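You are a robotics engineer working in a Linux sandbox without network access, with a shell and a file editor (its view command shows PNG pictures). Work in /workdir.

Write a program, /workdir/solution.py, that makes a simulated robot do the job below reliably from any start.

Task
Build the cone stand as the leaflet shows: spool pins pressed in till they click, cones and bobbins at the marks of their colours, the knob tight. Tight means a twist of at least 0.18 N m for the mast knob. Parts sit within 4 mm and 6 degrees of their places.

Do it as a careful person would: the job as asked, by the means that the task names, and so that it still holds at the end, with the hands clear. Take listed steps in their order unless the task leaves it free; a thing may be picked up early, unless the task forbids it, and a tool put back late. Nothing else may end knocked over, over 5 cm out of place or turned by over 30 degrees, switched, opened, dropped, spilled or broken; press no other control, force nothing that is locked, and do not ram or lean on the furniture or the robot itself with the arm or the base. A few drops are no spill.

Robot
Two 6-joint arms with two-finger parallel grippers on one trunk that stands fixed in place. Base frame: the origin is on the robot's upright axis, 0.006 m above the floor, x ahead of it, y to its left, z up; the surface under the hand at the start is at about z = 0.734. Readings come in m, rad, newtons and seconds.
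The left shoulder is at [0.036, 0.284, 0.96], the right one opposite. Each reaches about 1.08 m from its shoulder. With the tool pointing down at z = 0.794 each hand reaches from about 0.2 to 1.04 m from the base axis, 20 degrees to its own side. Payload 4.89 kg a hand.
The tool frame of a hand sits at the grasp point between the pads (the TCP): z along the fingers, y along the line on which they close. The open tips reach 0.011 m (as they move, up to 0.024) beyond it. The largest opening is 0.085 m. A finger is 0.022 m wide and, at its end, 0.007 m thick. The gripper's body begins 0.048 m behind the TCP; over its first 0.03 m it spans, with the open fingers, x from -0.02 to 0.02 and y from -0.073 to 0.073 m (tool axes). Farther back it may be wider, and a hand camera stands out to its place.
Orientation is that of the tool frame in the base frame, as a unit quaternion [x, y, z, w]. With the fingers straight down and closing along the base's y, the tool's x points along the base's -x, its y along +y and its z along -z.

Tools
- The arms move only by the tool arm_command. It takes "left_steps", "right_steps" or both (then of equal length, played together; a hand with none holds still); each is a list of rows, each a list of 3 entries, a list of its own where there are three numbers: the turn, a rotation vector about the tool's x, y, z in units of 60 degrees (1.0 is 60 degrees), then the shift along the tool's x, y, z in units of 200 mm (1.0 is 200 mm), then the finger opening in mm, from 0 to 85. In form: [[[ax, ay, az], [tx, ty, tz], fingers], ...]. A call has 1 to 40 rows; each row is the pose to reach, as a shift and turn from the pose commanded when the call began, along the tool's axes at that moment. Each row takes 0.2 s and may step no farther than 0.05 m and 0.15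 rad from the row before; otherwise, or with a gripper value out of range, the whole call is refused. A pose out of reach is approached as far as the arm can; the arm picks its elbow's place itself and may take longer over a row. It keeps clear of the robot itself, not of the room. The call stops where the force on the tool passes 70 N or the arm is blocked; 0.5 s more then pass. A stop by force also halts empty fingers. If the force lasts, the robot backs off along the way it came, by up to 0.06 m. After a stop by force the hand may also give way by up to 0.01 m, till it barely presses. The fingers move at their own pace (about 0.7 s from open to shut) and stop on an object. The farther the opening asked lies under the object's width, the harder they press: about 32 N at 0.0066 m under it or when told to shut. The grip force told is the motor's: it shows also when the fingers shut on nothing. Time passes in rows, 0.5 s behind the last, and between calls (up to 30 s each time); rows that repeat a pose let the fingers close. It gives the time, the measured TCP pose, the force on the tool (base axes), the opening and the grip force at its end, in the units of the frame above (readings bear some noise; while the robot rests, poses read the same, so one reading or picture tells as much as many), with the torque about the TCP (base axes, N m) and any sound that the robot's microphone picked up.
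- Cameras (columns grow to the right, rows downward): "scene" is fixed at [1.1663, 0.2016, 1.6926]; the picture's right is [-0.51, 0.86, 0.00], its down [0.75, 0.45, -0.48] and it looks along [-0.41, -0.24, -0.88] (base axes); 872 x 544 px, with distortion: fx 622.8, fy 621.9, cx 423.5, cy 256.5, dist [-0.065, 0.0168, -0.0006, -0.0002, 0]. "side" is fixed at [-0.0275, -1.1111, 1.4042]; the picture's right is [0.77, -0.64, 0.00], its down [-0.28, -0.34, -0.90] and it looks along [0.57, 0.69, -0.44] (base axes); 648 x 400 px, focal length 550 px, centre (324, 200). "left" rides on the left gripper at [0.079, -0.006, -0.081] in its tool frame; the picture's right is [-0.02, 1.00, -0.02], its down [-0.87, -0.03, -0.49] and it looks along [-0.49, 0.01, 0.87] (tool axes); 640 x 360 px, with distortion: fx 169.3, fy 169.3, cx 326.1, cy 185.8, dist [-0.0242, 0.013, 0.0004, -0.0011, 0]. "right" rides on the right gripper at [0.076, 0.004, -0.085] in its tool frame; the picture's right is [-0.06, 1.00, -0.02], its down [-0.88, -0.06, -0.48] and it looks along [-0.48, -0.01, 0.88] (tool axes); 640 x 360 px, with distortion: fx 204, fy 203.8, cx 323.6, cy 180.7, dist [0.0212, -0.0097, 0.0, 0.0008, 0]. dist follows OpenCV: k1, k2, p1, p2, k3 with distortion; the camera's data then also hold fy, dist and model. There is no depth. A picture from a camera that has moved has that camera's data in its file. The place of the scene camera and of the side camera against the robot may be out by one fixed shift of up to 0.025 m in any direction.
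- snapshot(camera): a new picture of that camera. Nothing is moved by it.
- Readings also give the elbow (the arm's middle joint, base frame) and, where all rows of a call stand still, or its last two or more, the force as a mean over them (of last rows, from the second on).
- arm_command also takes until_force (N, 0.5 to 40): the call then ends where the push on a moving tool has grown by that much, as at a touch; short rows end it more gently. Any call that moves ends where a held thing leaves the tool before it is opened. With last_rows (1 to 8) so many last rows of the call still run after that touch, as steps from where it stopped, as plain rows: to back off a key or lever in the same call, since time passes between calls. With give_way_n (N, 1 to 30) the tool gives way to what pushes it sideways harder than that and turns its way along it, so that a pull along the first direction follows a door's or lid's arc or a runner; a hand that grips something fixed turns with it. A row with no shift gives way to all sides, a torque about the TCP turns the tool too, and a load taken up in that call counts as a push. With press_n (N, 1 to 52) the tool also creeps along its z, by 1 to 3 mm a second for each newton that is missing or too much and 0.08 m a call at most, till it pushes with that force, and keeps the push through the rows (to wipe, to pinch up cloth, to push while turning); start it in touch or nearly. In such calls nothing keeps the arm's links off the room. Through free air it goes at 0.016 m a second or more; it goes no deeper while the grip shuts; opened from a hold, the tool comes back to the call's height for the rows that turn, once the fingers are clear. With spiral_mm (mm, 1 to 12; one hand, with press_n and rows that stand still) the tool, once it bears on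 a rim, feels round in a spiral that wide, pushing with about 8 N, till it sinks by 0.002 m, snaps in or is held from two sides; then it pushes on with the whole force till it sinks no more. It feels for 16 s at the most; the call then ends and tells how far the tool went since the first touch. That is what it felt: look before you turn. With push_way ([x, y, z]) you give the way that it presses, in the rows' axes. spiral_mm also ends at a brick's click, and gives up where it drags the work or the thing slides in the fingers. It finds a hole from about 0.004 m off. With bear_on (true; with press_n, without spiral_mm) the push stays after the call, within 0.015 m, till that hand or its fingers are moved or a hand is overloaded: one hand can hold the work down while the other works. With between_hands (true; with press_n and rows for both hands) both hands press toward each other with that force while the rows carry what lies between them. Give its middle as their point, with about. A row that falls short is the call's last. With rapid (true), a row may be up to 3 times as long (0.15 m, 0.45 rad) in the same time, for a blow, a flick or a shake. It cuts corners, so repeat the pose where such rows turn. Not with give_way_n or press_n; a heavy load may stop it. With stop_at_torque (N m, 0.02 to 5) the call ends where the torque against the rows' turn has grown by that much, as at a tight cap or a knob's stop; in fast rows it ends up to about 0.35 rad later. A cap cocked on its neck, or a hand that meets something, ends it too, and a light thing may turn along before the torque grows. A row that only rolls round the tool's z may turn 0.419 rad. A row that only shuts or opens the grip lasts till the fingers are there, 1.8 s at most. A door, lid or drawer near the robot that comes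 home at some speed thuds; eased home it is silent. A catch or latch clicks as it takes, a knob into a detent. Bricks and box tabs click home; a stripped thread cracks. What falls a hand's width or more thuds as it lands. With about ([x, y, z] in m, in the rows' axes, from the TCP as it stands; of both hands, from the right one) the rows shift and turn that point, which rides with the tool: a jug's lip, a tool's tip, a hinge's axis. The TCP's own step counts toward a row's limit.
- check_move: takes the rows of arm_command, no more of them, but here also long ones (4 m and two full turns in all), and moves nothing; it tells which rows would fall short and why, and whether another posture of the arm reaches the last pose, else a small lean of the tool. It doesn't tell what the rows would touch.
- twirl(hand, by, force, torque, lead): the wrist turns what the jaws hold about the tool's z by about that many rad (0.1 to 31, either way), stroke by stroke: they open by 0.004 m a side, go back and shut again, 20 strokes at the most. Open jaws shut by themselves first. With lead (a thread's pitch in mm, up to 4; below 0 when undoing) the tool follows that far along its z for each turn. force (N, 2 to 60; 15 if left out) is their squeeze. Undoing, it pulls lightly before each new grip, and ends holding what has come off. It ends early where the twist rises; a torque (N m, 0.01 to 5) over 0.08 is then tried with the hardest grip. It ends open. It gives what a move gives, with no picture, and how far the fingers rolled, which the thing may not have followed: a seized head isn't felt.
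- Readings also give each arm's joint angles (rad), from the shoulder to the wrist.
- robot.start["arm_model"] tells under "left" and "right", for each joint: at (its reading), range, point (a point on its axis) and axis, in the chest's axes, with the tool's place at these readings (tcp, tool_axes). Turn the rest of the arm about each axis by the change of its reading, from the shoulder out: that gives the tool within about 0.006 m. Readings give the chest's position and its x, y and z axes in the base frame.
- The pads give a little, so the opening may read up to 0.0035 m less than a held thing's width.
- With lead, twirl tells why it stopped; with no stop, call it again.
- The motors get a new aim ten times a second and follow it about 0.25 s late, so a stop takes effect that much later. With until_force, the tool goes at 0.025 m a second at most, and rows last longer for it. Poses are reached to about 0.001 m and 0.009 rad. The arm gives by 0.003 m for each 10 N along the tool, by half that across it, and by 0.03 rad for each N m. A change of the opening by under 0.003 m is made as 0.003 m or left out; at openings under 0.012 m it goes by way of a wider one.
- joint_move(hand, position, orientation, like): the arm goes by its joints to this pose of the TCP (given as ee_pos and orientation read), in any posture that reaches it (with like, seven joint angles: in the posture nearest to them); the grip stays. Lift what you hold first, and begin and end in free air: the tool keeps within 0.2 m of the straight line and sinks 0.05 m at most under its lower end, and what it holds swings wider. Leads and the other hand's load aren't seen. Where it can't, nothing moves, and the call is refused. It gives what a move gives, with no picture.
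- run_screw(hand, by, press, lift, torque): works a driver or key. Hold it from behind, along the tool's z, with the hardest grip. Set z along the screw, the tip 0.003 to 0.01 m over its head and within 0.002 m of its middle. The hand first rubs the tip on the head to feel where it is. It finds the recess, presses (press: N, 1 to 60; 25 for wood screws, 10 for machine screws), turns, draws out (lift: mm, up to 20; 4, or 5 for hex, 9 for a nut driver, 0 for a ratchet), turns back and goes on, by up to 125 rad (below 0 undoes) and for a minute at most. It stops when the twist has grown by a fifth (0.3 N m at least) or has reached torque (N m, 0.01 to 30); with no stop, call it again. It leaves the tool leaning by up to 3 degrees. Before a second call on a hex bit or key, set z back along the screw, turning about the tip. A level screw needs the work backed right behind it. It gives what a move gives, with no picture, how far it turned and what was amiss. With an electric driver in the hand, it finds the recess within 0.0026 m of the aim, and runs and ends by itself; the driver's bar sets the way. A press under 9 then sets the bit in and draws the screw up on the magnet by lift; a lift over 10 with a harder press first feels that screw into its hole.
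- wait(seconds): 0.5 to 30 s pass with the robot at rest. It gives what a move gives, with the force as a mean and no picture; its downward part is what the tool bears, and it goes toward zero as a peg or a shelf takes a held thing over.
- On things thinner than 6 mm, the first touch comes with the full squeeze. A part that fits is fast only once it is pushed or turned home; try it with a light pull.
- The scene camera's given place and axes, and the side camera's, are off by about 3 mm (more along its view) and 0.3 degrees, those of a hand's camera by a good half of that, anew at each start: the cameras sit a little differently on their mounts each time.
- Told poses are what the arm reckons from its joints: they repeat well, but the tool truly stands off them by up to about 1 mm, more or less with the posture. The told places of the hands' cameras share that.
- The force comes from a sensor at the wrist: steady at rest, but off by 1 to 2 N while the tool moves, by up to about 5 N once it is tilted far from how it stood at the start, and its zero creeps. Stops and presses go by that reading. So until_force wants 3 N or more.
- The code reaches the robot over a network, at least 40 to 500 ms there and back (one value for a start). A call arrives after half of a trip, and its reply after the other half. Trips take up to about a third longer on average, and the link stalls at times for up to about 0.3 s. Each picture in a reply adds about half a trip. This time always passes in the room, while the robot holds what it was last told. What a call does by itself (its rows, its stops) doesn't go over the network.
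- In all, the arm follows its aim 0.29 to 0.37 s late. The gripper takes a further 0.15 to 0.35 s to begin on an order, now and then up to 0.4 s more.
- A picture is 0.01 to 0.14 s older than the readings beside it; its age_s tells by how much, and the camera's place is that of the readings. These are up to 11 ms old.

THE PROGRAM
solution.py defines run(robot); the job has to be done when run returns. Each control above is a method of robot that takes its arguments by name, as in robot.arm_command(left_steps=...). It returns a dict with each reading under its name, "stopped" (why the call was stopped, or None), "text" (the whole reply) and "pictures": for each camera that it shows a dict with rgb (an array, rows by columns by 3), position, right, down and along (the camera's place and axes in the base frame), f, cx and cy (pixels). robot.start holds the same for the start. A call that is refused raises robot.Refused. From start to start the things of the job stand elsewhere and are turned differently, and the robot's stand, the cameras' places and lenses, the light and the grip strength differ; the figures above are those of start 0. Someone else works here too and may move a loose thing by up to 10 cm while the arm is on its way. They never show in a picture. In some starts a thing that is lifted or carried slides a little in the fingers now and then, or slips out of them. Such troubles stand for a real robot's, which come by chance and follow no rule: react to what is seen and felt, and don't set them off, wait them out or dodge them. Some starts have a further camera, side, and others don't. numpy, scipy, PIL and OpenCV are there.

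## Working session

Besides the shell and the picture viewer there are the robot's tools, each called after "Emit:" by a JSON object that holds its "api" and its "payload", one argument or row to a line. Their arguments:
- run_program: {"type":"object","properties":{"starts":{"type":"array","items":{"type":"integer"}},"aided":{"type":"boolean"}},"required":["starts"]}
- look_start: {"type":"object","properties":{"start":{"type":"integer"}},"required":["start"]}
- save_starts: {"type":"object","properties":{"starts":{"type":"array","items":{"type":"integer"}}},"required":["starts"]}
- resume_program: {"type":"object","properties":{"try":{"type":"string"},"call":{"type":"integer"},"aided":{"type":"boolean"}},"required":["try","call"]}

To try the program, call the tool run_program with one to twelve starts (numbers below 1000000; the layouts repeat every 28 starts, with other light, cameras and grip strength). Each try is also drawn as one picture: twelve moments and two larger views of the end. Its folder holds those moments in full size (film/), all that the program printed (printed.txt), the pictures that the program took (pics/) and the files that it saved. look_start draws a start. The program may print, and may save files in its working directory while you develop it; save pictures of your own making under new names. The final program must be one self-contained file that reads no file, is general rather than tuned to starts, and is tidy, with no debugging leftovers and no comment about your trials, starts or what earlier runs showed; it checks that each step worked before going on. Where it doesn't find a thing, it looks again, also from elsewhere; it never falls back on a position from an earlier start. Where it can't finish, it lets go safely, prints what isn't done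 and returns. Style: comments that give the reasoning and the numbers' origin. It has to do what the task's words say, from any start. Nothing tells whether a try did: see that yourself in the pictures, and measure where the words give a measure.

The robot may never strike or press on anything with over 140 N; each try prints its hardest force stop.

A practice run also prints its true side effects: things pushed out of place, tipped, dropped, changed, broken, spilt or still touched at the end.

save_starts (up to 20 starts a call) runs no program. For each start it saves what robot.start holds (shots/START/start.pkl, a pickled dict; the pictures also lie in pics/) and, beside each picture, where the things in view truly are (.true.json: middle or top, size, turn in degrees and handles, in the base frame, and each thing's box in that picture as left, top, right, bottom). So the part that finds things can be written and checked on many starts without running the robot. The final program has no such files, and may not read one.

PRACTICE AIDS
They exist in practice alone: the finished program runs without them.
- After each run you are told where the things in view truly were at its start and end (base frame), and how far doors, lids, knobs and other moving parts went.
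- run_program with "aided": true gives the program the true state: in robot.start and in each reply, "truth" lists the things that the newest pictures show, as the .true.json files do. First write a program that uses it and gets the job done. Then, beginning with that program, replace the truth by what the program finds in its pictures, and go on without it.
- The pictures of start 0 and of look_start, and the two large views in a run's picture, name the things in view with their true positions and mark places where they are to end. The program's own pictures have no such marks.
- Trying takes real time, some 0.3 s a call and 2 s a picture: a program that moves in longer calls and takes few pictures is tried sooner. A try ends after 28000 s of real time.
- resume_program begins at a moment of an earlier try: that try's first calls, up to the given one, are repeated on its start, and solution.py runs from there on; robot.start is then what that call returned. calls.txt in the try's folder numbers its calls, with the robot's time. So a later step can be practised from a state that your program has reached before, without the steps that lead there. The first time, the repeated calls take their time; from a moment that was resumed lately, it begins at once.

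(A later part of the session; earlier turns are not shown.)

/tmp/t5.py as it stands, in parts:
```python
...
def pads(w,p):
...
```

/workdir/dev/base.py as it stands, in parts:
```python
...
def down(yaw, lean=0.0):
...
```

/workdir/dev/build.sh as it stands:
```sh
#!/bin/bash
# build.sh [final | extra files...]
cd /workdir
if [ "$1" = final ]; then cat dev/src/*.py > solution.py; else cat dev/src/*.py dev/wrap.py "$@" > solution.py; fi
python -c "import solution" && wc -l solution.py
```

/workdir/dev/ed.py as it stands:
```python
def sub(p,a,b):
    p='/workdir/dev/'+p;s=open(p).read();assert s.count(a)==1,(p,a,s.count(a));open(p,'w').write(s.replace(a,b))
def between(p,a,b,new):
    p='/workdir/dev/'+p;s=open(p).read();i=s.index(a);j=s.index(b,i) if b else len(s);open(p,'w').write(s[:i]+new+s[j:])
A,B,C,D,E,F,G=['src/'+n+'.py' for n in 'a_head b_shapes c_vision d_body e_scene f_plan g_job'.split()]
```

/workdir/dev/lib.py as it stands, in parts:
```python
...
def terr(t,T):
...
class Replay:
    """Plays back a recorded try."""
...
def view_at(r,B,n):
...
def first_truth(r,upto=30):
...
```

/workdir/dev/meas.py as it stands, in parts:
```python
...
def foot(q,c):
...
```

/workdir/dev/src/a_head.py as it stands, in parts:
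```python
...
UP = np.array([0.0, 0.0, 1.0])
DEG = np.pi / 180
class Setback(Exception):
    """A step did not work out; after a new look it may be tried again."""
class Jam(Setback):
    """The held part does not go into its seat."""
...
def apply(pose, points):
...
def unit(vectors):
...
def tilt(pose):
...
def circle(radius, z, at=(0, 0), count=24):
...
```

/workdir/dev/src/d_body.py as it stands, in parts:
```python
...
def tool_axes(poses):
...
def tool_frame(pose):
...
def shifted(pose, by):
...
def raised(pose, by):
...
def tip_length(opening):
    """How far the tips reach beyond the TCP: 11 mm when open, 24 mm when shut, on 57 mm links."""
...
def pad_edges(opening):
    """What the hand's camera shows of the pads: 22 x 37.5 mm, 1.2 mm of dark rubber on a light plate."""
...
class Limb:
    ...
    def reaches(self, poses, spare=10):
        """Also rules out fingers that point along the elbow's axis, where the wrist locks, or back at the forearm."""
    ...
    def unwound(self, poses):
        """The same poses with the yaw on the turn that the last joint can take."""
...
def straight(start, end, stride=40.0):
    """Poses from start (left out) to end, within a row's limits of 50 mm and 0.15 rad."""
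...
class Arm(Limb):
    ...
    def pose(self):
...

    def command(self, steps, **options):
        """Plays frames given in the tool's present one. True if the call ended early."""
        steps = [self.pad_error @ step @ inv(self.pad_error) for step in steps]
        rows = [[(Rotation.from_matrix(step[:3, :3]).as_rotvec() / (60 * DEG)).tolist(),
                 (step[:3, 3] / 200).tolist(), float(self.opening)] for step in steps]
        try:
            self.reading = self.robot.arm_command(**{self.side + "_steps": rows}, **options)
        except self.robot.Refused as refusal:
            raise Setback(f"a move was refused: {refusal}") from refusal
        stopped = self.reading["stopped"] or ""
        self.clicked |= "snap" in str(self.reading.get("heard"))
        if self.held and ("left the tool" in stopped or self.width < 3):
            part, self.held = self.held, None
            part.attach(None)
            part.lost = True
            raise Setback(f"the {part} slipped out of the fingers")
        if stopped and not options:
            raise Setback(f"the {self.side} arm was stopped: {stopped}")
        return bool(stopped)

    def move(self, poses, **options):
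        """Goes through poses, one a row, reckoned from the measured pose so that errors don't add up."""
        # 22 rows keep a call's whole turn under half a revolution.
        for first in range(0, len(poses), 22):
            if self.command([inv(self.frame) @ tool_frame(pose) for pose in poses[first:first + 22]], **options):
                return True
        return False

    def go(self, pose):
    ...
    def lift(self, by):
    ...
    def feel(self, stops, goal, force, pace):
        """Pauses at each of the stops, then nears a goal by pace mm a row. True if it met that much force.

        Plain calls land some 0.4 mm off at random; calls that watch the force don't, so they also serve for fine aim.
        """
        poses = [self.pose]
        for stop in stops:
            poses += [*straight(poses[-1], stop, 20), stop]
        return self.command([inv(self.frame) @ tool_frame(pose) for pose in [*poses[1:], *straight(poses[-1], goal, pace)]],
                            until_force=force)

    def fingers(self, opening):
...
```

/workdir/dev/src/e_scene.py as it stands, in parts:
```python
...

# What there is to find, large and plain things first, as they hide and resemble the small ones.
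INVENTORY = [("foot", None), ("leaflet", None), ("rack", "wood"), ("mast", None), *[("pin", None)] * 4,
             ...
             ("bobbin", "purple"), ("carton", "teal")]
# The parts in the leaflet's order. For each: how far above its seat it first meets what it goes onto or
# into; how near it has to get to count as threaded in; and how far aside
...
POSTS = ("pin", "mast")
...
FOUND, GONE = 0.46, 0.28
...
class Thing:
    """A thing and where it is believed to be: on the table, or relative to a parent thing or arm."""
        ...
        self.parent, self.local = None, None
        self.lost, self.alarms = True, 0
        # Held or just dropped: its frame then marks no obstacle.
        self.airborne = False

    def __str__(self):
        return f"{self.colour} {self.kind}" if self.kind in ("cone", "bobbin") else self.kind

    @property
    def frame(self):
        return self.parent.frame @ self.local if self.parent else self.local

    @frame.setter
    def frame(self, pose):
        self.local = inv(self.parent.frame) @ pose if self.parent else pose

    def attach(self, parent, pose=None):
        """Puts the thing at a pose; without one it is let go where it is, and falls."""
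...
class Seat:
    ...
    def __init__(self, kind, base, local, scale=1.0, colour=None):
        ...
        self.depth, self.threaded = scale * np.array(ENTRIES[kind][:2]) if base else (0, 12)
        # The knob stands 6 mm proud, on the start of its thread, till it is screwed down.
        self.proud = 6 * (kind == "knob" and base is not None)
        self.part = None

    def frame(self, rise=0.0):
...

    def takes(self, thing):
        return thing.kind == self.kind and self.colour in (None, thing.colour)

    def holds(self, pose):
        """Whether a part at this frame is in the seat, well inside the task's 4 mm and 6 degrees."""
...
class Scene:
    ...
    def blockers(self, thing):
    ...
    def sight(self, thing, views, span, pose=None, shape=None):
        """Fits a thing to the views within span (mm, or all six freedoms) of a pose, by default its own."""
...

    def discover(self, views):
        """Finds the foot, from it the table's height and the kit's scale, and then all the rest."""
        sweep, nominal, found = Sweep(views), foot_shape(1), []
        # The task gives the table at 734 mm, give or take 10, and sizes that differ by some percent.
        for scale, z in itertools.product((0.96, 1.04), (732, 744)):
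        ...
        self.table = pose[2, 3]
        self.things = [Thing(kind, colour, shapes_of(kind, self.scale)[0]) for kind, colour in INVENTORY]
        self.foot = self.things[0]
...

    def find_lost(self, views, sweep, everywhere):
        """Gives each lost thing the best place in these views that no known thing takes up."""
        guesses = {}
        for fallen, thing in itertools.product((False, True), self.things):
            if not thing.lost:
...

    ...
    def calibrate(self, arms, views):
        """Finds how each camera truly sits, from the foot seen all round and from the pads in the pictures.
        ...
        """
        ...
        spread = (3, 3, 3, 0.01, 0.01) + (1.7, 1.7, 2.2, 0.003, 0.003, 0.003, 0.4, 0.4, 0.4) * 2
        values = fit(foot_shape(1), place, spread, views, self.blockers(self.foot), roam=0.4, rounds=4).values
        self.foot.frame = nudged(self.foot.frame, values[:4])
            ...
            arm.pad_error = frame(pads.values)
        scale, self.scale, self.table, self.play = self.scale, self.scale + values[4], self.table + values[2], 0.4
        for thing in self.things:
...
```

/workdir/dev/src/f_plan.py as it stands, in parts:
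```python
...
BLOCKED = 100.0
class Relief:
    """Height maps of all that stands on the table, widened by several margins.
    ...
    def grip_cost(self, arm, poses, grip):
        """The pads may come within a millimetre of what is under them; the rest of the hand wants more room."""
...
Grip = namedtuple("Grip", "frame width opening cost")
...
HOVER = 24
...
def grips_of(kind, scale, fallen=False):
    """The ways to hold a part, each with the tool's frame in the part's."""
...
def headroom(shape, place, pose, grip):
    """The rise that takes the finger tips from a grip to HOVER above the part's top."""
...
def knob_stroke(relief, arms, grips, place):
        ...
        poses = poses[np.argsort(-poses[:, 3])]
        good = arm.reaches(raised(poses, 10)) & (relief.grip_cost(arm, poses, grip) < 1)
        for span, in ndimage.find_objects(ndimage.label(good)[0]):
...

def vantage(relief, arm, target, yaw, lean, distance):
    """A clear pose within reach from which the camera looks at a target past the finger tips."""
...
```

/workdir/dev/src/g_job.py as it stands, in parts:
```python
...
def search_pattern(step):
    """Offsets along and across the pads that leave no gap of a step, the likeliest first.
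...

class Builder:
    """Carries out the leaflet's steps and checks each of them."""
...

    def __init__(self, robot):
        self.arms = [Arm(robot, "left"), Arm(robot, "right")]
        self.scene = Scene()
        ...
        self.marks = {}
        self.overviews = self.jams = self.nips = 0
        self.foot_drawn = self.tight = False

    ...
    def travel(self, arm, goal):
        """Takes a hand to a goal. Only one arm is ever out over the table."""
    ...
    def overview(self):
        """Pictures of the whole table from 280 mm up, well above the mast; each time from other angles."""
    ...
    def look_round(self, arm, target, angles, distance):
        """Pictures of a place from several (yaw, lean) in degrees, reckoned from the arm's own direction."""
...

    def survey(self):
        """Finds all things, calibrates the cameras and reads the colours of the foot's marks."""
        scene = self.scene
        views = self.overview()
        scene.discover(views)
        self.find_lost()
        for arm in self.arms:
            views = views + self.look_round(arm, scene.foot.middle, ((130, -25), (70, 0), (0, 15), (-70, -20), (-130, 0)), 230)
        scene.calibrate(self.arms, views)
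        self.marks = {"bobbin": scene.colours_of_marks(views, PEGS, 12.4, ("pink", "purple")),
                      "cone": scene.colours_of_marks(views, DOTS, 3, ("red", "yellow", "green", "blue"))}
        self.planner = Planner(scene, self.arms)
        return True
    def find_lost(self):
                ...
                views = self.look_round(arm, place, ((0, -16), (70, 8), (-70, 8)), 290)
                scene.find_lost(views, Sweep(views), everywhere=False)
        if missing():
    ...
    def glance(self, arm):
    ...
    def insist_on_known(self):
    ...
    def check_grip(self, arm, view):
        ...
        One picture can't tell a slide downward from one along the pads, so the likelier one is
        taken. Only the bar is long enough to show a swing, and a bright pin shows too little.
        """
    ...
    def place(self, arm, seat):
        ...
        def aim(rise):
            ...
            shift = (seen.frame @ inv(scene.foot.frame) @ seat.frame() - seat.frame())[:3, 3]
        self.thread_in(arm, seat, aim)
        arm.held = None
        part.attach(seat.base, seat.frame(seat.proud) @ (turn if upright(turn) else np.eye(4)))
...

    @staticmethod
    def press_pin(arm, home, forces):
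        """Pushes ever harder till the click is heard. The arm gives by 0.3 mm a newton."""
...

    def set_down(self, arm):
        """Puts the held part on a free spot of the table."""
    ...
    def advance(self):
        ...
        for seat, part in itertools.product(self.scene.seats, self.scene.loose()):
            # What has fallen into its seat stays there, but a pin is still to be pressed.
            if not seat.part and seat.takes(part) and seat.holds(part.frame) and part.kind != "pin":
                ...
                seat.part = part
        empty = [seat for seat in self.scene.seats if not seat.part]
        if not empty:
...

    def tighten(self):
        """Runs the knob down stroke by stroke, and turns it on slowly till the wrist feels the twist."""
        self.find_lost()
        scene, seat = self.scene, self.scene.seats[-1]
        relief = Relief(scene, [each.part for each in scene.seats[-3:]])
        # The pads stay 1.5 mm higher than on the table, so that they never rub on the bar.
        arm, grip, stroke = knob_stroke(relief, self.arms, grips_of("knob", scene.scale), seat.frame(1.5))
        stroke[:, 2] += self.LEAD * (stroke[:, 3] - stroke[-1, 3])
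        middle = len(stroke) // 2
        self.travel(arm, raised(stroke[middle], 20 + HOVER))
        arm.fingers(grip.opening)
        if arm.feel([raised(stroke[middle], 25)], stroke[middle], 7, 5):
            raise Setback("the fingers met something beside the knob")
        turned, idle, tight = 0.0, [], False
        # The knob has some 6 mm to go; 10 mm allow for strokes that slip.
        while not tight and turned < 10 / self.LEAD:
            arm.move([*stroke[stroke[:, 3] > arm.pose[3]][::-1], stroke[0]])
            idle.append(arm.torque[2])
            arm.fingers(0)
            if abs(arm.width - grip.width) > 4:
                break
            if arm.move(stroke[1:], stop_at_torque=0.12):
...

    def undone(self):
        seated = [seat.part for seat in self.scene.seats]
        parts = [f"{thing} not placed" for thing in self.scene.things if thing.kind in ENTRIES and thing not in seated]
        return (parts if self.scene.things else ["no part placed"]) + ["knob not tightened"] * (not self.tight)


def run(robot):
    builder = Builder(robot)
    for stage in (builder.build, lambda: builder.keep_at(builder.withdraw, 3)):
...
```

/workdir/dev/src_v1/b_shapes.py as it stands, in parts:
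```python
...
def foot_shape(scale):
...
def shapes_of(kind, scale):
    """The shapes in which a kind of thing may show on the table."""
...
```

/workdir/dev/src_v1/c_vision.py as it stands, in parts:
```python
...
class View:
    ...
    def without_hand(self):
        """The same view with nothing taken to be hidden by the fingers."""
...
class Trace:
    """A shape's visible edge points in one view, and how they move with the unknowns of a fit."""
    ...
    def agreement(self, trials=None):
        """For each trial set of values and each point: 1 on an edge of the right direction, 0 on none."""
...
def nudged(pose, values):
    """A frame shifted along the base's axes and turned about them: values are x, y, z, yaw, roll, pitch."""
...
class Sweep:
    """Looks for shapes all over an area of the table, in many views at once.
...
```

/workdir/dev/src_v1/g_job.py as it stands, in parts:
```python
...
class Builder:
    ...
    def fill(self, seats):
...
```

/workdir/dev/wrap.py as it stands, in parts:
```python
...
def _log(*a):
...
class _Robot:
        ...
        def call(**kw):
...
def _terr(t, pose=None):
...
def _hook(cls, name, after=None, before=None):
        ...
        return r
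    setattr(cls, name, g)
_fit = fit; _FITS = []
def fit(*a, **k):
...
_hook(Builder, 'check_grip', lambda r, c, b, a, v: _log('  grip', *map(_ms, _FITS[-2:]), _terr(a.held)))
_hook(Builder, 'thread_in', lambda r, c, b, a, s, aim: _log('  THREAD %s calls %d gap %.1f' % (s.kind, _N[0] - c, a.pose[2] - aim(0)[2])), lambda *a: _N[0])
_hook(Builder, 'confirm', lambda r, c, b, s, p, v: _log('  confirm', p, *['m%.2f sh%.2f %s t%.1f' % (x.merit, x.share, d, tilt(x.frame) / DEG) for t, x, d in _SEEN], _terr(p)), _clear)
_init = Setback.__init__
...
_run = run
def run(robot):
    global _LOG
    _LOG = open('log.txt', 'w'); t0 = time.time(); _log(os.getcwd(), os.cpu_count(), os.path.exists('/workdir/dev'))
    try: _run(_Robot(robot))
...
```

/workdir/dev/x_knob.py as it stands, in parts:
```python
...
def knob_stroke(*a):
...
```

```bash
cd /workdir && python dev/calls.py 011_start59 270 900 | awk '{ if ($3 !~ /^1$/) print }' | cut -c1-140 | head -70
```

```text
270 31 5 8.1s [858.2  -43.5  868.5   -1.24   0.21] off [ 0.5 -0.5  9.9] F [0.2, -0.7, -0.9] w 0.0475 stopped in row 30 (l 
271 2 1.7s [858.2  -43.4  868.5   -1.24   0.21] off [0.  0.1 0. ] F [0.4, -0.6, -0.3] w 0.06  
272 4 1.8s [857.7  -43.1  930.8   -1.24   0.21] off [-0.5  0.3 -0.1] F [0.0, -0.8, -0.6] w 0.06  
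274 22 7.1s [ 468.1   373.8  1040.4    -0.14    0.02] off [1.6 2.7 0.8] F [0.8, -0.6, 0.0] w 0.06  
275 3 1.6s [ 420.7  418.5 1040.    -0.    -0. ] off [ 0.2 -1.3  0.4] F [0.6, -0.5, -0.1] w 0.06  
276 22 5.5s [ 727.    175.6  1010.4     0.51    0.1 ] off [-1.2  0.1  0.6] F [0.8, -0.2, -0.3] w 0.06  
277 5 1.9s [727.3  175.8  895.6    0.52   0.1 ] off [ 0.8 -0.1 -1. ] F [0.7, -0.3, 0.3] w 0.06  
279 10 7 4.3s [726.8  176.8  834.2    0.52   0.1 ] off [0.6 0.2 0.1] F [0.8, -0.2, -0.1] w 0.06  
280 2 2.5s [726.9  176.7  834.5    0.52   0.11] off [ 0.1 -0.1  0.3] F [1.1, 0.2, -0.6] w 0.0475  
281 4 1.7s [726.7  176.7  897.     0.52   0.11] off [-0.2 -0.  -0. ] F [1.2, -0.2, -1.5] w 0.0475  
282 19 5.0s [ 841.6  -122.    949.9     0.84    0.1 ] off [-0.9  0.4  1.2] F [0.9, -0.7, -0.9] w 0.0475  
284 31 5 8.0s [ 842.7  -122.7   869.2     0.85    0.11] off [ 0.2 -0.3 10.2] F [0.8, 0.2, -0.4] w 0.0475 stopped in row 30 (r 
285 2 1.7s [ 842.7  -122.7   869.2     0.85    0.11] off [0. 0. 0.] F [0.4, -0.1, -0.7] w 0.06  
286 4 1.8s [ 842.7  -122.9   930.7     0.85    0.11] off [-0.  -0.2 -0.4] F [1.0, -0.1, -0.5] w 0.06  
288 22 7.0s [ 886.7  -281.9   996.     -1.56   -0.36] off [ 0.1  0.  -0.1] F [1.4, -0.4, 0.5] w 0.0319  
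289 8 2.5s [ 902.3  -340.2   995.8    -2.46   -0.53] off [-0.  -0.  -0.2] F [2.3, -2.2, -0.2] w 0.0319  
291 15 7 5.6s [ 902.3  -340.1   906.3    -2.46   -0.52] off [-0.   0.1  0.1] F [1.3, -1.8, 0.1] w 0.0319  
292 2 1.7s [ 902.3  -340.1   906.2    -2.46   -0.52] off [ 0.   0.  -0.1] F [1.3, -1.9, -0.3] w 0.0185  
293 5 1.9s [ 901.9  -340.3   996.2    -2.46   -0.52] off [-0.4 -0.2  0.1] F [1.8, -2.3, -1.2] w 0.0185  
294 22 5.7s [ 737.6  -245.6  1085.6    -0.15   -0.51] off [ 0.2 -0.4 -0.6] F [-0.4, 0.8, -0.6] w 0.0185  
295 22 5.4s [ 903.6   -34.2  1084.8     2.69   -0.52] off [-0.5  1.2 -1.4] F [1.6, -1.2, -2.3] w 0.0185  
296 8 2.6s [914.   -16.6  970.6    2.94  -0.53] off [-0.3 -0.9  0.3] F [2.1, -2.3, -1.9] w 0.0185  
298 30 5 7.6s [914.3  -15.7  915.5    2.94  -0.52] off [0.  0.  9.6] F [1.9, -2.1, -0.1] w 0.0185 stopped in row 28 (r 
299 2 1.7s [914.3  -15.7  915.5    2.94  -0.52] off [0. 0. 0.] F [1.7, -1.8, -1.1] w 0.0324  
300 5 1.9s [ 914.3   -16.   1005.8     2.94   -0.52] off [ 0.  -0.3  0.1] F [1.7, -1.8, -1.4] w 0.0324  
302 22 9.6s [622.9  401.1  947.6    0.71   0.46] off [-1.9 -0.8  0.9] F [1.5, -2.6, -0.1] w 0.0283  
303 5 2.1s [630.1  408.5  827.5    0.71   0.46] off [ 0.4 -0.5 -0.4] F [1.4, -2.6, 0.0] w 0.0283  
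305 6 7 3.1s [629.1  410.1  791.4    0.7    0.46] off [0.1 0.  0.3] F [1.5, -1.8, -0.2] w 0.0283  
306 2 1.7s [629.   410.2  791.4    0.69   0.46] off [-0.1  0.1  0. ] F [1.5, -2.5, -0.2] w 0.0144  
307 3 1.6s [629.   409.7  827.8    0.7    0.46] off [-0.  -0.5 -0.2] F [1.6, -2.0, -1.1] w 0.0144  
308 22 5.5s [ 878.    -25.   1009.      1.29    0.52] off [ 2.6  0.7 -2. ] F [1.4, -1.6, -0.1] w 0.0144  
309 3 1.5s [ 907.9   -83.8  1010.3     1.37    0.52] off [-0.4 -0.1 -0.7] F [1.4, -2.1, 0.1] w 0.0144  
311 31 5 8.4s [908.8  -84.7  954.7    1.37   0.58] off [ 0.9 -0.4  4.3] F [1.5, -2.6, 1.0] w 0.0139 stopped in row 31 (r 
312 2 1.7s [909.1  -83.7  954.6    1.37   0.58] off [ 0.3  1.  -0.1] F [1.4, -2.2, 0.5] w 0.0281  
313 3 1.5s [909.2  -83.5  992.9    1.38   0.58] off [0.1 0.2 0.2] F [1.4, -2.2, 0.2] w 0.0281  
315 17 5.4s [ 720.2  -116.8   813.3     0.25    0.32] off [-0.3 -0.6 -0.2] F [1.5, -1.4, -0.7] w 0.0281  
316 2 1.7s [ 720.2  -116.9   813.5     0.25    0.32] off [ 0.  -0.1  0.2] F [1.5, -1.3, -0.5] w 0.0401  
318 6 7 3.3s [ 720.3  -116.3   777.      0.26    0.32] off [-0.1 -0.4  0.2] F [1.7, -1.4, -0.5] w 0.0401  
319 2 1.8s [ 720.3  -116.3   777.2     0.26    0.32] off [0.  0.  0.2] F [1.6, -1.3, -0.3] w 0.0283  
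320 3 1.5s [ 719.9  -116.4   814.2     0.26    0.31] off [-0.4 -0.1  0.3] F [0.9, -1.3, -1.1] w 0.0283  
321 15 4.0s [ 917.7   -18.5  1007.3     0.33    0.32] off [ 0.1 -0.  -0.6] F [0.9, -1.3, -0.9] w 0.0283  
323 27 5 5.4s [917.3  -18.6  977.7    0.32   0.32] off [-0.3 -0.1 16.9] F [1.4, -0.6, 0.1] w 0.0283 stopped in row 17 (r 
324 2 1.7s [917.3  -18.6  977.7    0.32   0.32] off [0. 0. 0.] F [1.4, -1.0, -0.2] w 0.0403  
325 3 1.5s [ 917.3   -18.5  1012.3     0.32    0.32] off [ 0.   0.1 -0.8] F [1.0, -1.7, -1.0] w 0.0403  
327 5 2.9s [ 915.7   -20.6  1017.      0.47    0.52] off [ 0.2 -0.4  0.9] F [1.3, -2.1, -0.2] w 0.0403  
328 8 7 3.1s [915.3  -20.2  971.3    0.47   0.52] off [-0.2 -0.  -0.8] F [1.6, -2.6, 0.1] w 0.0403  
329 9 2.7s [920.3  -23.8  972.7    1.37   0.52] off [0.  0.1 0.5] F [1.9, -1.5, 0.2] w 0.0403  
330 2 1.7s [920.3  -23.8  972.8    1.37   0.52] off [0.  0.  0.1] F [1.8, -1.8, 0.3] w 0.0281  
331 16 0.12 6.6s [915.4  -14.1  972.6   -0.51   0.53] off [-0.3 -0.4  0.6] F [0.9, -1.4, 1.4] w 0.0281  
332 2 2.1s [916.2  -14.3  971.5   -0.51   0.53] off [ 0.8 -0.2 -1.1] F [1.5, -1.3, -1.3] w 0.0401  
333 18 4.6s [920.   -23.   972.3    1.37   0.53] off [-0.3  0.9  0.1] F [1.2, -1.9, 0.4] w 0.0401  
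334 2 1.7s [920.   -23.   972.4    1.37   0.53] off [0.  0.  0.1] F [1.1, -1.9, 0.5] w 0.0281  
335 16 0.12 5.7s [915.9  -14.   972.5   -0.51   0.52] off [ 0.2 -0.3  0.5] F [1.2, -1.5, -1.3] w 0.0281  
336 2 1.8s [915.9  -13.9  972.5   -0.51   0.52] off [0.  0.1 0. ] F [1.2, -1.2, -1.5] w 0.0401  
337 17 4.3s [919.5  -24.2  972.     1.37   0.52] off [-0.8 -0.3 -0.2] F [0.9, -1.3, 0.1] w 0.0401  
338 2 1.9s [919.5  -24.2  972.1    1.37   0.52] off [0.  0.  0.1] F [0.9, -1.2, 0.2] w 0.0281  
339 16 0.12 2.3s [918.8  -23.1  972.3    1.04   0.53] off [ 3.1 -9.4  0.3] F [1.4, -2.1, 0.0] w 0.0281 stopped in row 4 (ri 
378 2 2.1s [915.5  -14.1  972.    -0.47   0.52] off [ 0.  -0.1  0. ] F [1.2, -1.9, -1.7] w 0.0396  
379 17 4.4s [919.7  -24.3  970.7    1.37   0.52] off [-0.6 -0.4 -1.5] F [0.7, -1.3, 0.6] w 0.0396  
380 2 1.7s [919.8  -24.4  970.6    1.37   0.52] off [ 0.1 -0.1 -0.1] F [0.8, -1.7, 0.5] w 0.0271  
381 16 0.12 1.4s [919.9  -23.9  970.7    1.27   0.52] off [  4.2 -10.2  -1.3] F [2.4, -2.2, 0.5] w 0.0271 stopped in row 3 (ri 
426 2 1.7s [915.9  -14.1  972.9   -0.49   0.52] off [ 0.3 -0.1  0.4] F [1.5, -1.4, -2.1] w 0.0403  
427 17 4.4s [919.9  -24.2  972.3    1.37   0.53] off [-0.4 -0.3  0.1] F [1.8, -1.7, 0.5] w 0.0403  
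428 2 1.9s [919.9  -24.2  972.4    1.37   0.53] off [0.  0.  0.1] F [1.5, -1.9, 0.4] w 0.0271  
429 16 0.12 2.7s [917.4  -22.   972.5    0.86   0.52] off [ 1.7 -8.3  0.5] F [2.0, -2.3, 1.1] w 0.0271 stopped in row 6 (ri 
464 2 2.1s [916.2  -14.   972.    -0.5    0.52] off [ 0.4  0.  -0.3] F [1.3, -1.4, -1.3] w 0.0403  
465 17 4.4s [920.   -24.   964.     1.37   0.53] off [-0.3 -0.1 -8.2] F [1.6, -2.2, 0.5] w 0.0403  
466 2 1.8s [920.   -24.   964.1    1.37   0.53] off [0.  0.  0.1] F [1.7, -2.0, 0.6] w 0.0271  
467 16 0.12 5.7s [915.5  -13.5  972.3   -0.51   0.52] off [-0.2  0.2  0.3] F [0.4, -1.7, -1.7] w 0.0283  
468 2 1.9s [915.7  -14.   971.3   -0.51   0.52] off [ 0.2 -0.5 -1. ] F [0.9, -1.4, -1.5] w 0.0403  
```

```bash
cd /workdir && cp -r dev/src dev/src_v2 && cat > /tmp/e1.py <<'E'
exec(open('/workdir/dev/ed.py').read())
# ---- arm
sub(D,'''    @property
    def torque(self):
        return np.array(self.reading[self.side + "_torque"])
''','''    def torque_about(self, point):
        """The torque on the hand about the upright through a point, in N m."""
        lever = (self.frame[:3, 3] - point) / 1000
        return self.reading[self.side + "_torque"][2] + np.cross(lever, self.reading[self.side + "_force"])[2]
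''')
sub(D,'''        """Goes through poses, one a row, reckoned from the measured pose so that errors don't add up."""
        # 22 rows keep a call's whole turn under half a revolution.
        for first in range(0, len(poses), 22):
            if self.command([inv(self.frame) @ tool_frame(pose) for pose in poses[first:first + 22]], **options):
                return True
        return False
''','''        """Goes through any number of poses. True if it ended early."""
        # 22 rows keep a call's whole turn under half a revolution.
        for first in range(0, len(poses), 22):
            if self.command(self.steps_to(poses[first:first + 22]), **options):
                return True
        # Near full reach a quick call may end up to 10 mm short.
        short = norm(self.pose[:3] - poses[-1][:3]) > 2.5
        return short and self.command(self.steps_to([*straight(self.pose, poses[-1], 10), poses[-1]]), **options)
''')
sub(D,'''    def command(self, steps, **options):''','''    def steps_to(self, poses):
        """Poses as seen from the measured one, so that errors don't add up from call to call."""
        return [inv(self.frame) @ tool_frame(pose) for pose in poses]

    def command(self, steps, **options):''')
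sub(D,'''        return self.command([inv(self.frame) @ tool_frame(pose) for pose in [*poses[1:], *straight(poses[-1], goal, pace)]],
                            until_force=force)''','''        return self.command(self.steps_to([*poses[1:], *straight(poses[-1], goal, pace)]), until_force=force)''')
# ---- seats
between(E,"# The parts in the leaflet's order.","POSTS =",'''# The parts in the leaflet's order. For each: how far above home it first meets what it goes onto or into; how
# near it has to get to count as threaded in; and how far aside it may be and still slip in, by play and chamfers.
ENTRIES = {"bobbin": (21, 11, 1.0), "pin": (16, 11.5, 2.0), "holder": (59, 25, 2.0), "cone": (55, 12, 3.0),
           "mast": (30, 14, 1.0), "bar": (25, 5, 0.9), "knob": (13, 9.5, 1.0)}
# How far short of home a pin rests on its catch and the knob on the start of its thread.
PROUD = {"pin": 8.5, "knob": 6}
''')
sub(E,'''        # The knob stands 6 mm proud, on the start of its thread, till it is screwed down.
        self.proud = 6 * (kind == "knob" and base is not None)
        self.part = None
''','''        self.proud = PROUD.get(kind, 0) if base else 0
        self.part = None
''')
sub(E,'''    def takes(self, thing):''','''    def fill(self, part):
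        part.attach(self.base, self.frame(self.proud))
        self.part = part

    def clinch(self):
        """Notes that the part has been driven all the way home."""
        self.proud = 0
        self.fill(self.part)

    def lose(self, reason):
        """Notes that the part is not in the seat after all, and gives the setback to raise."""
        part, self.part = self.part, None
        part.attach(None, part.frame)
        part.lost = True
        return Setback(f"the {part} {reason}")

    def takes(self, thing):''')
# ---- planning
sub(F,'''        good = arm.reaches(raised(poses, 10)) & (relief.grip_cost(arm, poses, grip) < 1)''','''        good = arm.reaches(raised(poses, 10), 15) & (relief.grip_cost(arm, poses, grip) < 1)''')
sub(F,'''def vantage(''','''def thumb_pose(relief, arms, point):
    """The arm and pose, as upright as its reach allows, that put the shut fingers' tips on a point."""
    poses = np.array([(*point, yaw * DEG, lean * DEG) for yaw in range(0, 360, 15) for lean in range(-40, 41, 4)])
    poses[:, :3] -= tip_length(0) * tool_axes(poses)[..., 2]
    options = []
    for arm in arms:
        own = arm.unwound(poses)
        # The room is checked 12 mm higher, where a leaning tip's low corner clears what it is to press.
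        costs = relief.grip_cost(arm, raised(own, 12), Grip(None, 0, 0, 0)) + BLOCKED * ~arm.reaches(raised(own, HOVER))
        costs += 10 * abs(own[:, 4]) + 0.05 * abs(own[:, 3] - arm.pose[3]) + norm(point - arm.pose[:3]) / 1000
        options.append((costs.min(), arm, own[costs.argmin()]))
    if min(option[0] for option in options) > BLOCKED:
        raise Setback("no hand can press the pin from above")
    return min(options, key=lambda option: option[0])[1:]


def vantage(''')
# ---- job
between(G,'class Builder:','    def __init__(self, robot):\n        self.arms','''class Twister:
    """Screws the knob down by strokes of one hand, and feels its twist at the wrist."""

    # The thread is M5, 0.8 mm a turn.
    LEAD = 0.8 / (2 * np.pi)
    STEP = 0.04
    # The task asks for 0.18 N m, and a reading is off by up to 0.03.
    TIGHT = 0.21

    def __init__(self, arm, grip, stroke, axis):
        self.arm, self.grip, self.axis = arm, grip, axis
        self.first, self.last = stroke[[0, -1], 3]
        self.stroke = np.array([raised(pose, self.LEAD * (pose[3] - self.last)) for pose in stroke])
        self.idle, self.proofs = None, 0
        # The pads slip over the knob's lobes from about 0.3 N m on.
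        self.demand = 0.28

    def at(self, yaw):
        return np.array([np.interp(-yaw, -self.stroke[:, 3], column) for column in self.stroke.T])

    def swing(self, yaw, **options):
        self.arm.move([self.at(pose[3]) for pose in straight(self.arm.pose, self.at(yaw))] + [self.at(yaw)], **options)

    def gauge(self):
        """Reads the torque along the stroke with open fingers: where the hand leans, its zero wanders by 0.3 N m."""
        yaws, torques = np.linspace(self.first, self.last, 11), []
        for yaw in yaws:
            self.swing(yaw)
            torques.append(self.arm.torque_about(self.axis))
        self.idle = np.polynomial.Polynomial.fit(yaws, torques, 3)

    def twist(self):
        return self.arm.torque_about(self.axis) - self.idle(self.arm.pose[3])

    def turn(self):
        """One stroke; gives the twist that ended it, or None.

        It runs freely till the torque rises, and goes on from there in small steps. Slipping pads meet
        a lobe every 0.8 rad, so 22 steps without a twist show that the knob still turns.
        """
        twists, patience = [0], 22 * self.proofs
        for _ in np.arange(self.last, self.first, self.STEP):
            if self.arm.pose[3] - self.STEP < self.last:
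                break
            if not patience:
                self.swing(self.last, stop_at_torque=0.12)
                self.proofs, patience = 0, 7
                continue
            self.swing(self.arm.pose[3] - self.STEP, stop_at_torque=1)
            twists.append(self.twist())
            if min(twists[-2:]) > self.demand:
                return np.mean(twists[-2:])
            patience -= 1
            if twists[-1] > 0.12:
                # The demand eases slowly, in case the grip is too weak for it.
                patience, self.demand = 22, max(self.demand - 0.001, self.TIGHT)
        return None

    def run_down(self):
        """True once two strokes in a row have ended on a twist that was gone when the fingers opened."""
        arm, turned = self.arm, 0.0
        self.gauge()
        # The knob has some 5 mm to go; 10 mm allow for strokes that slip.
        while self.proofs < 2 and turned < 10 / self.LEAD:
            self.swing(self.first)
            arm.fingers(0)
            if abs(arm.width - self.grip.width) > 4:
                break
            twist = self.turn()
            arm.fingers(self.grip.opening)
            self.proofs += twist is not None and twist - self.twist() > self.TIGHT
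            turned += max(self.first - arm.pose[3], 1)
        arm.fingers(self.grip.opening)
        return self.proofs == 2


class Builder:
    """Carries out the leaflet's steps and checks each of them."""

''')
sub(G,'''        self.overviews = self.jams = self.nips = 0
        self.foot_drawn = self.tight = False''','''        self.overviews = self.jams = 0
        self.foot_drawn = False''')
sub(G,'''        taken. Only the bar is long enough to show a swing, and a bright pin shows too little.''','''        taken. Only the bar is long enough to show a swing. A bright pin shows too little; see sound_pin.''')
between(G,'''        self.thread_in(arm, seat, aim)
        arm.held = None''','    def set_down(','''        pinning = seat.base and part.kind == "pin"
        if pinning:
            self.sound_pin(arm, aim(seat.depth))
        arm.clicked = False
        self.thread_in(arm, seat, aim)
        if pinning and not arm.clicked:
            # Harder than this, a pin only slides through the pads. The arm gives by 0.7 mm a newton.
            arm.feel([], raised(arm.pose, -seat.proud - 0.7 * 24), 24, 1.5)
        arm.held = None
        part.attach(seat.base, seat.frame(seat.proud))
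        arm.fingers(arm.grip.opening)
        arm.lift(headroom(part.shape, part.frame, arm.pose, arm.grip))
        if seat.base:
            seat.fill(part)
            if pinning and arm.clicked:
                seat.clinch()
            self.confirm(seat, self.glance(arm))

    @staticmethod
    def sound_pin(arm, rim):
        """Feels how far a pin has slid in the fingers, by setting it on the boss's top 10 mm beside the hole.

        Its catch is only 7.5 mm under the rim, so a pin that has sagged would be taken to have missed the hole.
        """
        beside = shifted(rim, 10 * unit((arm.shoulder - rim[:3]) * (1, 1, 0)))
        if not arm.feel([raised(beside, HOVER - 6)], raised(beside, -14), 5, 1.5):
            arm.lift(14 + HOVER)
            raise Jam("the pin does not meet its boss")
        arm.held.frame = frame((rim[2] - arm.pose[2]) * UP) @ arm.held.frame
        arm.lift(6)

    @staticmethod
    def thread_in(arm, seat, aim):
        """Lowers the held part into its seat by feel; where it stops short, it hops a little aside and tries again."""
        part, home = arm.held, aim(0)
        # Short rows keep a touch light, as the arm runs on for 0.3 s after it.
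        pace = max((seat.depth + 16) / 28, 1.2)
        ahead, across = circle(1, 0, count=4)[:2] @ frame(turn=home[3] * UP)[:3, :3].T
        level, centre, dodge, pattern = np.inf, np.zeros(3), np.zeros(3), []
        stops = [aim(seat.depth + 6)]
        while arm.feel(stops, shifted(aim(-10), dodge), 5, pace):
            gap = arm.pose[2] - home[2]
            if gap < seat.threaded:
                return
            if gap < level - 4:
                # The first rim, or a lower one, as the bar meets first the mast's stud and then its tenon.
                level, centre, pattern = gap, dodge, list(search_pattern(ENTRIES[part.kind][2]))
            if not (pattern and seat.base):
                break
            stops = [shifted(aim(level + 3), dodge)]
            dodge = centre + pattern.pop(0) @ (ahead, across)
            stops.append(shifted(aim(level + 3), dodge))
        gap = arm.pose[2] - home[2]
        arm.lift(seat.depth + HOVER - gap)
        raise Jam(f"the {part} does not get home; it ends {gap:.0f} mm above its seat")

    def press_pin(self, seat):
        """Presses a pin that rests on its catch from above, with the tips of the shut fingers."""
        top = apply(seat.frame(), seat.part.shape.height * UP)
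        arm, home = thumb_pose(Relief(self.scene, [seat.part]), self.arms, top)
        self.travel(arm, raised(home, seat.proud + HOVER))
        arm.fingers(0)
        arm.clicked = False
        pressed = arm.feel([], raised(home, -8), 5, 1.5) and arm.feel([], raised(home, -0.7 * 40 - 4), 40, 1.5)
        gap = arm.pose[2] - home[2]
        arm.lift(seat.proud + HOVER - gap)
        if arm.clicked or pressed and abs(gap) < 2.5:
            seat.clinch()
        elif pressed and gap > 0:
            raise Setback("a pin does not click")
        else:
            raise seat.lose("is not to be felt in its seat")

    def confirm(self, seat, view):
        """Checks in a picture that a part is in its seat, and gives its height above home.

        The bright pins and mast show too little from above; the click and the feel tell for them.
        """
        seen = self.scene.sight(seat.part, [view], (0.4, 0.4, 3, 0.01, 0.005, 0.005))
        if seat.kind not in POSTS and not (seen.merit > GONE and seat.holds(seen.frame)):
            raise seat.lose("is not to be seen in its seat")
        return (seen.frame - seat.frame())[2, 3]

''')
between(G,"            # What has fallen into its seat stays there","        empty = [seat",'''            # What has fallen into its seat stays there.
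            if not seat.part and seat.takes(part) and seat.holds(part.frame):
                seat.fill(part)
        for seat in self.scene.seats:
            if seat.kind == "pin" and seat.part and seat.proud:
                self.press_pin(seat)
''')
between(G,'    def tighten(self):','    @staticmethod\n    def keep_at','''    def tighten(self):
        """Screws the knob down; True if it is felt to be tight and seen to be down on the bar."""
        scene, seat = self.scene, self.scene.seats[-1]
        relief = Relief(scene, [each.part for each in scene.seats[-3:]])
        # The pads stay 2.5 mm higher than on the table, so that they never rub on the bar.
        arm, grip, stroke = knob_stroke(relief, self.arms, grips_of("knob", scene.scale), seat.frame(2.5))
        middle = stroke[len(stroke) // 2]
        self.travel(arm, raised(middle, 20 + HOVER))
        arm.fingers(grip.opening)
        self.confirm(seat, self.glance(arm))
        self.insist_on_known()
        blocked = arm.feel([raised(middle, 25)], middle, 7, 5)
        tight = not blocked and Twister(arm, grip, stroke, seat.frame()[:3, 3]).run_down()
        arm.lift(20 + HOVER)
        seat.part.frame = seat.frame(0 if tight else seat.proud / 2)
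        if self.confirm(seat, self.glance(arm)) > 3 or not tight:
            raise Setback("the knob does not get tight")
        seat.clinch()
        return True

''')
between(G,'    def undone(self):','\n\ndef run(','''    def undone(self):
        seats = {seat.part: seat for seat in self.scene.seats}
        parts = [thing for thing in self.scene.things if thing.kind in ENTRIES]
        if not parts:
            return ["no part placed"]
        return [f"{part} not {'driven home' if part in seats else 'placed'}"
                for part in parts if part not in seats or seats[part].proud]
''')
W='wrap.py'
sub(W,"""_hook(Builder, 'thread_in', lambda r, c, b, a, s, aim: _log('  THREAD %s calls %d gap %.1f' % (s.kind, _N[0] - c, a.pose[2] - aim(0)[2])), lambda *a: _N[0])""",
"""_hook(Builder, 'thread_in', lambda r, c, a, s, aim: _log('  THREAD %s calls %d gap %.1f' % (s.kind, _N[0] - c, a.pose[2] - aim(0)[2])), lambda *a: _N[0])
_hook(Builder, 'sound_pin', lambda r, c, a, rim: _log('  SOUND', (a.held.local - c)[:3, 3]), lambda a, rim: a.held.local.copy())
_hook(Builder, 'press_pin', lambda r, c, b, s: _log('  THUMB ok'), lambda b, s: _log('  THUMB', _terr(s.part)))
_TW = []
_hook(Twister, 'gauge', lambda r, c, t: _log('GAUGE', t.arm.side, t.stroke[0], t.stroke[-1], t.idle(np.linspace(t.first, t.last, 6))))
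_hook(Twister, 'twist', lambda r, c, t: _TW.append(('o' if t.arm.opening else '') + '%d' % round(100 * r)))
_hook(Twister, 'turn', lambda r, c, t: _TW.append('(%.1f)|' % (t.first - t.arm.pose[3])))
_hook(Twister, 'run_down', lambda r, c, t: (_log('TWISTS', *_TW), _TW.clear()))""")
sub(W,"""lambda r, c, b, s, p, v: _log('  confirm', p, *['m%.2f sh%.2f %s t%.1f' % (x.merit, x.share, d, tilt(x.frame) / DEG) for t, x, d in _SEEN], _terr(p))""","""lambda r, c, b, s, v: _log('  confirm', s.part, *['m%.2f sh%.2f %s t%.1f' % (x.merit, x.share, d, tilt(x.frame) / DEG) for t, x, d in _SEEN], _terr(s.part))""")
sub(W,"    setattr(cls, name, g)","    setattr(cls, name, staticmethod(g) if isinstance(vars(cls).get(name), staticmethod) else g)")
E
python /tmp/e1.py && dev/build.sh; grep -h -e 'things' -e CAL runs/011_start5[78]/log.txt | cut -c1-60,400-700 | head
```

```text
2130 solution.py
[26 36s] things leaflet [1060.  -59.  734.]; rack [ 976. -40736. 311. 734.]; holder [ 1.   2.8 -3.2] tilt 0; holder [ 1.2  4.  -3.2] tilt 0; holder [ 1.3  2.5 -3.2] tilt 0; holder [ 0.8  3.4 -3.2] tilt 0; knob [ 655. -212.  734.]; pink bobbin [ 1.5  4.7 -3.2] tilt 0; purple bobbin [ 1.5  4.7 -3.2] tilt 0; carton [1032.  420.  734.]; cpu 58
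[51 120s] CAL table 736.0 scale 0.9620 (array([ 0.12,  0.42,
[51 120s] things foot [-0.1  0.5 -0.9] tilt 0; leaflet [10580.1  1.  -0.7] tilt 0; cradle [734. 312. 736.]; holder [-0.1  0.8 -1.2] tilt 0; holder [ 0.3  0.8 -1.2] tilt 0; holder [ 0.3  0.3 -1.2] tilt 0; holder [-0.4  0.5 -1.2] tilt 0; knob [ 654. -216.  736.]; pink bobbin [-0.4  1.  -1.2] tilt 0; purple bobbin [ 0.3  1.  -1.2] tilt 0; carton [1032.  420.  73
[26 31s] things leaflet [1068.  109.  738.]; rack [ 903. -22778. 397. 738.]; holder [-1.   2.6  2.4] tilt 0; holder [-1.3  3.2  2.4] tilt 0; holder [-1.6  3.   2.4] tilt 0; holder [-1.4  2.6  2.4] tilt 0; knob [675. -14. 738.]; pink bobbin [379.9  -0.8  13.2] tilt 0; purple bobbin [-1.1  2.   2.7] tilt 0; carton [1256.  712.  738.]; cpu 65
[50 112s] CAL table 736.2 scale 0.9275 (array([-1.48,  0.45,
[50 112s] things foot [-0.1  0.9  0.6] tilt 0; leaflet [1069; cradle [778. 397. 736.]; holder [0.5 0.4 0.5] tilt 0; holder [0.3 0.9 0.5] tilt 0; holder [-0.   1.   0.4] tilt 0; holder [0.3 0.2 0.5] tilt 0; knob [676. -16. 736.]; pink bobbin [380.2  -1.6  11.2] tilt 0; purple bobbin [0.1 0.2 0.8] tilt 0; carton [1256.  712.  736.]; cpu 71
```

```bash
cd /workdir && cat > /tmp/e2.py <<'E'
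exec(open('/workdir/dev/ed.py').read())
sub(G,'''        part.attach(seat.base, seat.frame(seat.proud))
        arm.fingers(arm.grip.opening)
        arm.lift(headroom(part.shape, part.frame, arm.pose, arm.grip))
        if seat.base:
            seat.fill(part)
            if pinning and arm.clicked:
                seat.clinch()
            self.confirm(seat, self.glance(arm))
''','''        seat.fill(part)
        if pinning and arm.clicked:
            seat.clinch()
        arm.fingers(arm.grip.opening)
        arm.lift(headroom(part.shape, part.frame, arm.pose, arm.grip))
        if seat.base:
            self.confirm(seat, self.glance(arm))
''')
between(E,"# What there is to find,","# The parts in the leaflet's order.",'''# What there is to find besides the foot; large and plain things first, as they hide and resemble the small ones.
TALL_THINGS = [("leaflet", None), ("rack", "wood"), ("mast", None), *[("pin", None)] * 4,
               *[("cone", colour) for colour in ("red", "yellow", "green", "blue")], ("carton", "teal")]
LOW_THINGS = [("bar", None), ("cradle", "wood"), *[("holder", None)] * 4, ("knob", "orange"),
              ("bobbin", "purple"), ("bobbin", "pink")]
''')
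between(E,'    def discover(self, views):','        # The task gives the table','''    def find_foot(self, views):
        """Finds the foot, and from it the table's height and the kit's scale."""
        sweep, nominal, found = Sweep(views), foot_shape(1), []
''')
between(E,'        self.things = [Thing(kind, colour, shapes_of','        guesses = {}','''        self.foot = Thing("foot", None, shapes_of("foot", self.scale)[0])
        self.foot.frame, self.foot.lost = pose, False
        self.things = [self.foot]

    def take_stock(self, inventory, views):
        self.things += [Thing(kind, colour, shapes_of(kind, self.scale)[0]) for kind, colour in inventory]
        self.first_views = views
        self.find_lost(views, everywhere=True)

    def find_lost(self, views, everywhere):
        """Gives each lost thing the best place in these views that no known thing takes up."""
''')
sub(E,"        guesses = {}\n","        sweep, guesses = Sweep(views), {}\n")
sub(G,"scene.find_lost(views, Sweep(views), everywhere=False)","scene.find_lost(views, everywhere=False)")
sub(G,'''            views = self.overview()
            scene.find_lost(views, Sweep(views), everywhere=True)''','''            scene.find_lost(self.overview(), everywhere=True)''')
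between(G,'    def survey(self):','        self.marks = {"bobbin"','''    def survey(self):
        """Finds what is tall, calibrates the cameras close by the foot, then finds the rest and reads the marks."""
        scene, wide = self.scene, self.overview()
        scene.find_foot(wide)
        scene.take_stock(TALL_THINGS, wide)
        self.find_lost()
        angles = (130, -25), (70, 0), (0, 15), (-70, -20), (-130, 0)
        views = wide + [view for arm in self.arms for view in self.look_round(arm, scene.foot.middle, angles, 230)]
        scene.calibrate(self.arms, views)
        scene.take_stock(LOW_THINGS, wide)
        self.find_lost()
''')
between(E,"        values = fit(foot_shape(1), place, spread","        scale, self.scale, self.table","""        nominal, blockers = foot_shape(1), self.blockers(self.foot)
        values = fit(nominal, place, spread, views, blockers, roam=0.4, rounds=4).values
        traces = [Trace(nominal, place, values, view, blockers) for view in views]
        if any(trace.share > 0.5 and trace.agreement().mean() < 0.2 for trace in traces):
            raise Setback("the pictures disagree about the foot's place")
        self.foot.frame = nudged(self.foot.frame, values[:4])
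        for arm, own in zip(arms, values[5:].reshape(2, 9)):
            arm.camera_error = arm.camera_error @ frame(own[:3], own[3:6])
            its_views = [view for view in views if view.side == arm.side]
            for view in its_views:
                view.camera = view.camera @ frame(own[:3], own[3:6])
            pads = fit(pad_edges(arm.width), lambda shift, view: view.tool @ frame(shift), (1.5, 1.5, 1.5),
                       [view.without_hand() for view in its_views], play=0.1)
            arm.pad_error = arm.pad_error @ frame(pads.values)
""")
E
python /tmp/e2.py && dev/build.sh; nproc; cat > dev/mksurvey.py <<'E'
# replays the survey of recorded tries up to the calibration; saves views and scene to /tmp/sv/
exec(open('/workdir/dev/lib.py').read())
from multiprocessing import Pool
os.makedirs('/tmp/sv',exist_ok=True)
def go(d):
    d=os.path.basename(d);r=Replay(d);B=Builder(r);S=B.scene
    ns=[x[0] for x in r.rec if x[1]=='snapshot'];first=min(r.states) if r.states else 999
    ns=[n for n in ns if n<=first];V=[view_at(r,B,n) for n in ns]
    wide=V[:12];close=[v for v in V[12:] if v.tool[2,3]<1010 or abs(v.tool[2,2])<.99][-10:]
    S.find_foot(wide);S.take_stock(TALL_THINGS,wide)
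    err=''
    try: S.calibrate(B.arms,wide+close)
    except Setback as e: err=str(e)
    ag=[(t.agreement().mean(),t.share) for v in wide+close for t in [Trace(S.foot.shape,lambda x,_:S.foot.frame,np.zeros(1),v,S.blockers(S.foot))] if t.share>.5]
    S.take_stock(LOW_THINGS,wide);T=first_truth(r)
    for v in wide+close:
        for k in ('smooth','grain','tint','clear_of_hand'): v.__dict__.pop(k,None)
    pickle.dump((S,wide,close,T),open(f'/tmp/sv/{d}.pkl','wb'))
    return '%s n%d %s minag %.2f cpu %.0f %s'%(d,len(close),err,min(ag)[0],time.process_time(),' '.join('%s:%s'%(t,'LOST' if t.lost else '%.0f'%terr(t,T)) for t in S.things if t.lost or (terr(t,T)>2.5 and t.kind!='pin')))
if __name__=='__main__':
    ds=[d for g in sys.argv[1:] for d in sorted(glob.glob('/workdir/runs/'+g)) if os.path.exists(d+'/rec.pkl')]
    with Pool(4,maxtasksperchild=1) as p:
        for x in p.imap(go,ds): print(x,flush=True)
E
export OMP_NUM_THREADS=1; time python dev/mksurvey.py '00[89]_*' '01*'
```

```text
2137 solution.py
2
008_start28 n10  minag 0.54 cpu 103 
008_start33 n10  minag 0.52 cpu 97 
010_start31 n10  minag 0.50 cpu 104 
010_start47 n10  minag 0.54 cpu 98 
010_start52 n10  minag 0.51 cpu 82 
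010_start56 n10  minag 0.51 cpu 84 
011_start57 n10  minag 0.54 cpu 84 
011_start58 n10  minag 0.53 cpu 95 pink bobbin:381
011_start59 n10  minag 0.48 cpu 89 
011_start60 n10  minag 0.48 cpu 85 
Still running in the background as job /tmp/bash_jobs.1000/595a76a019ae (pid 5106).
```

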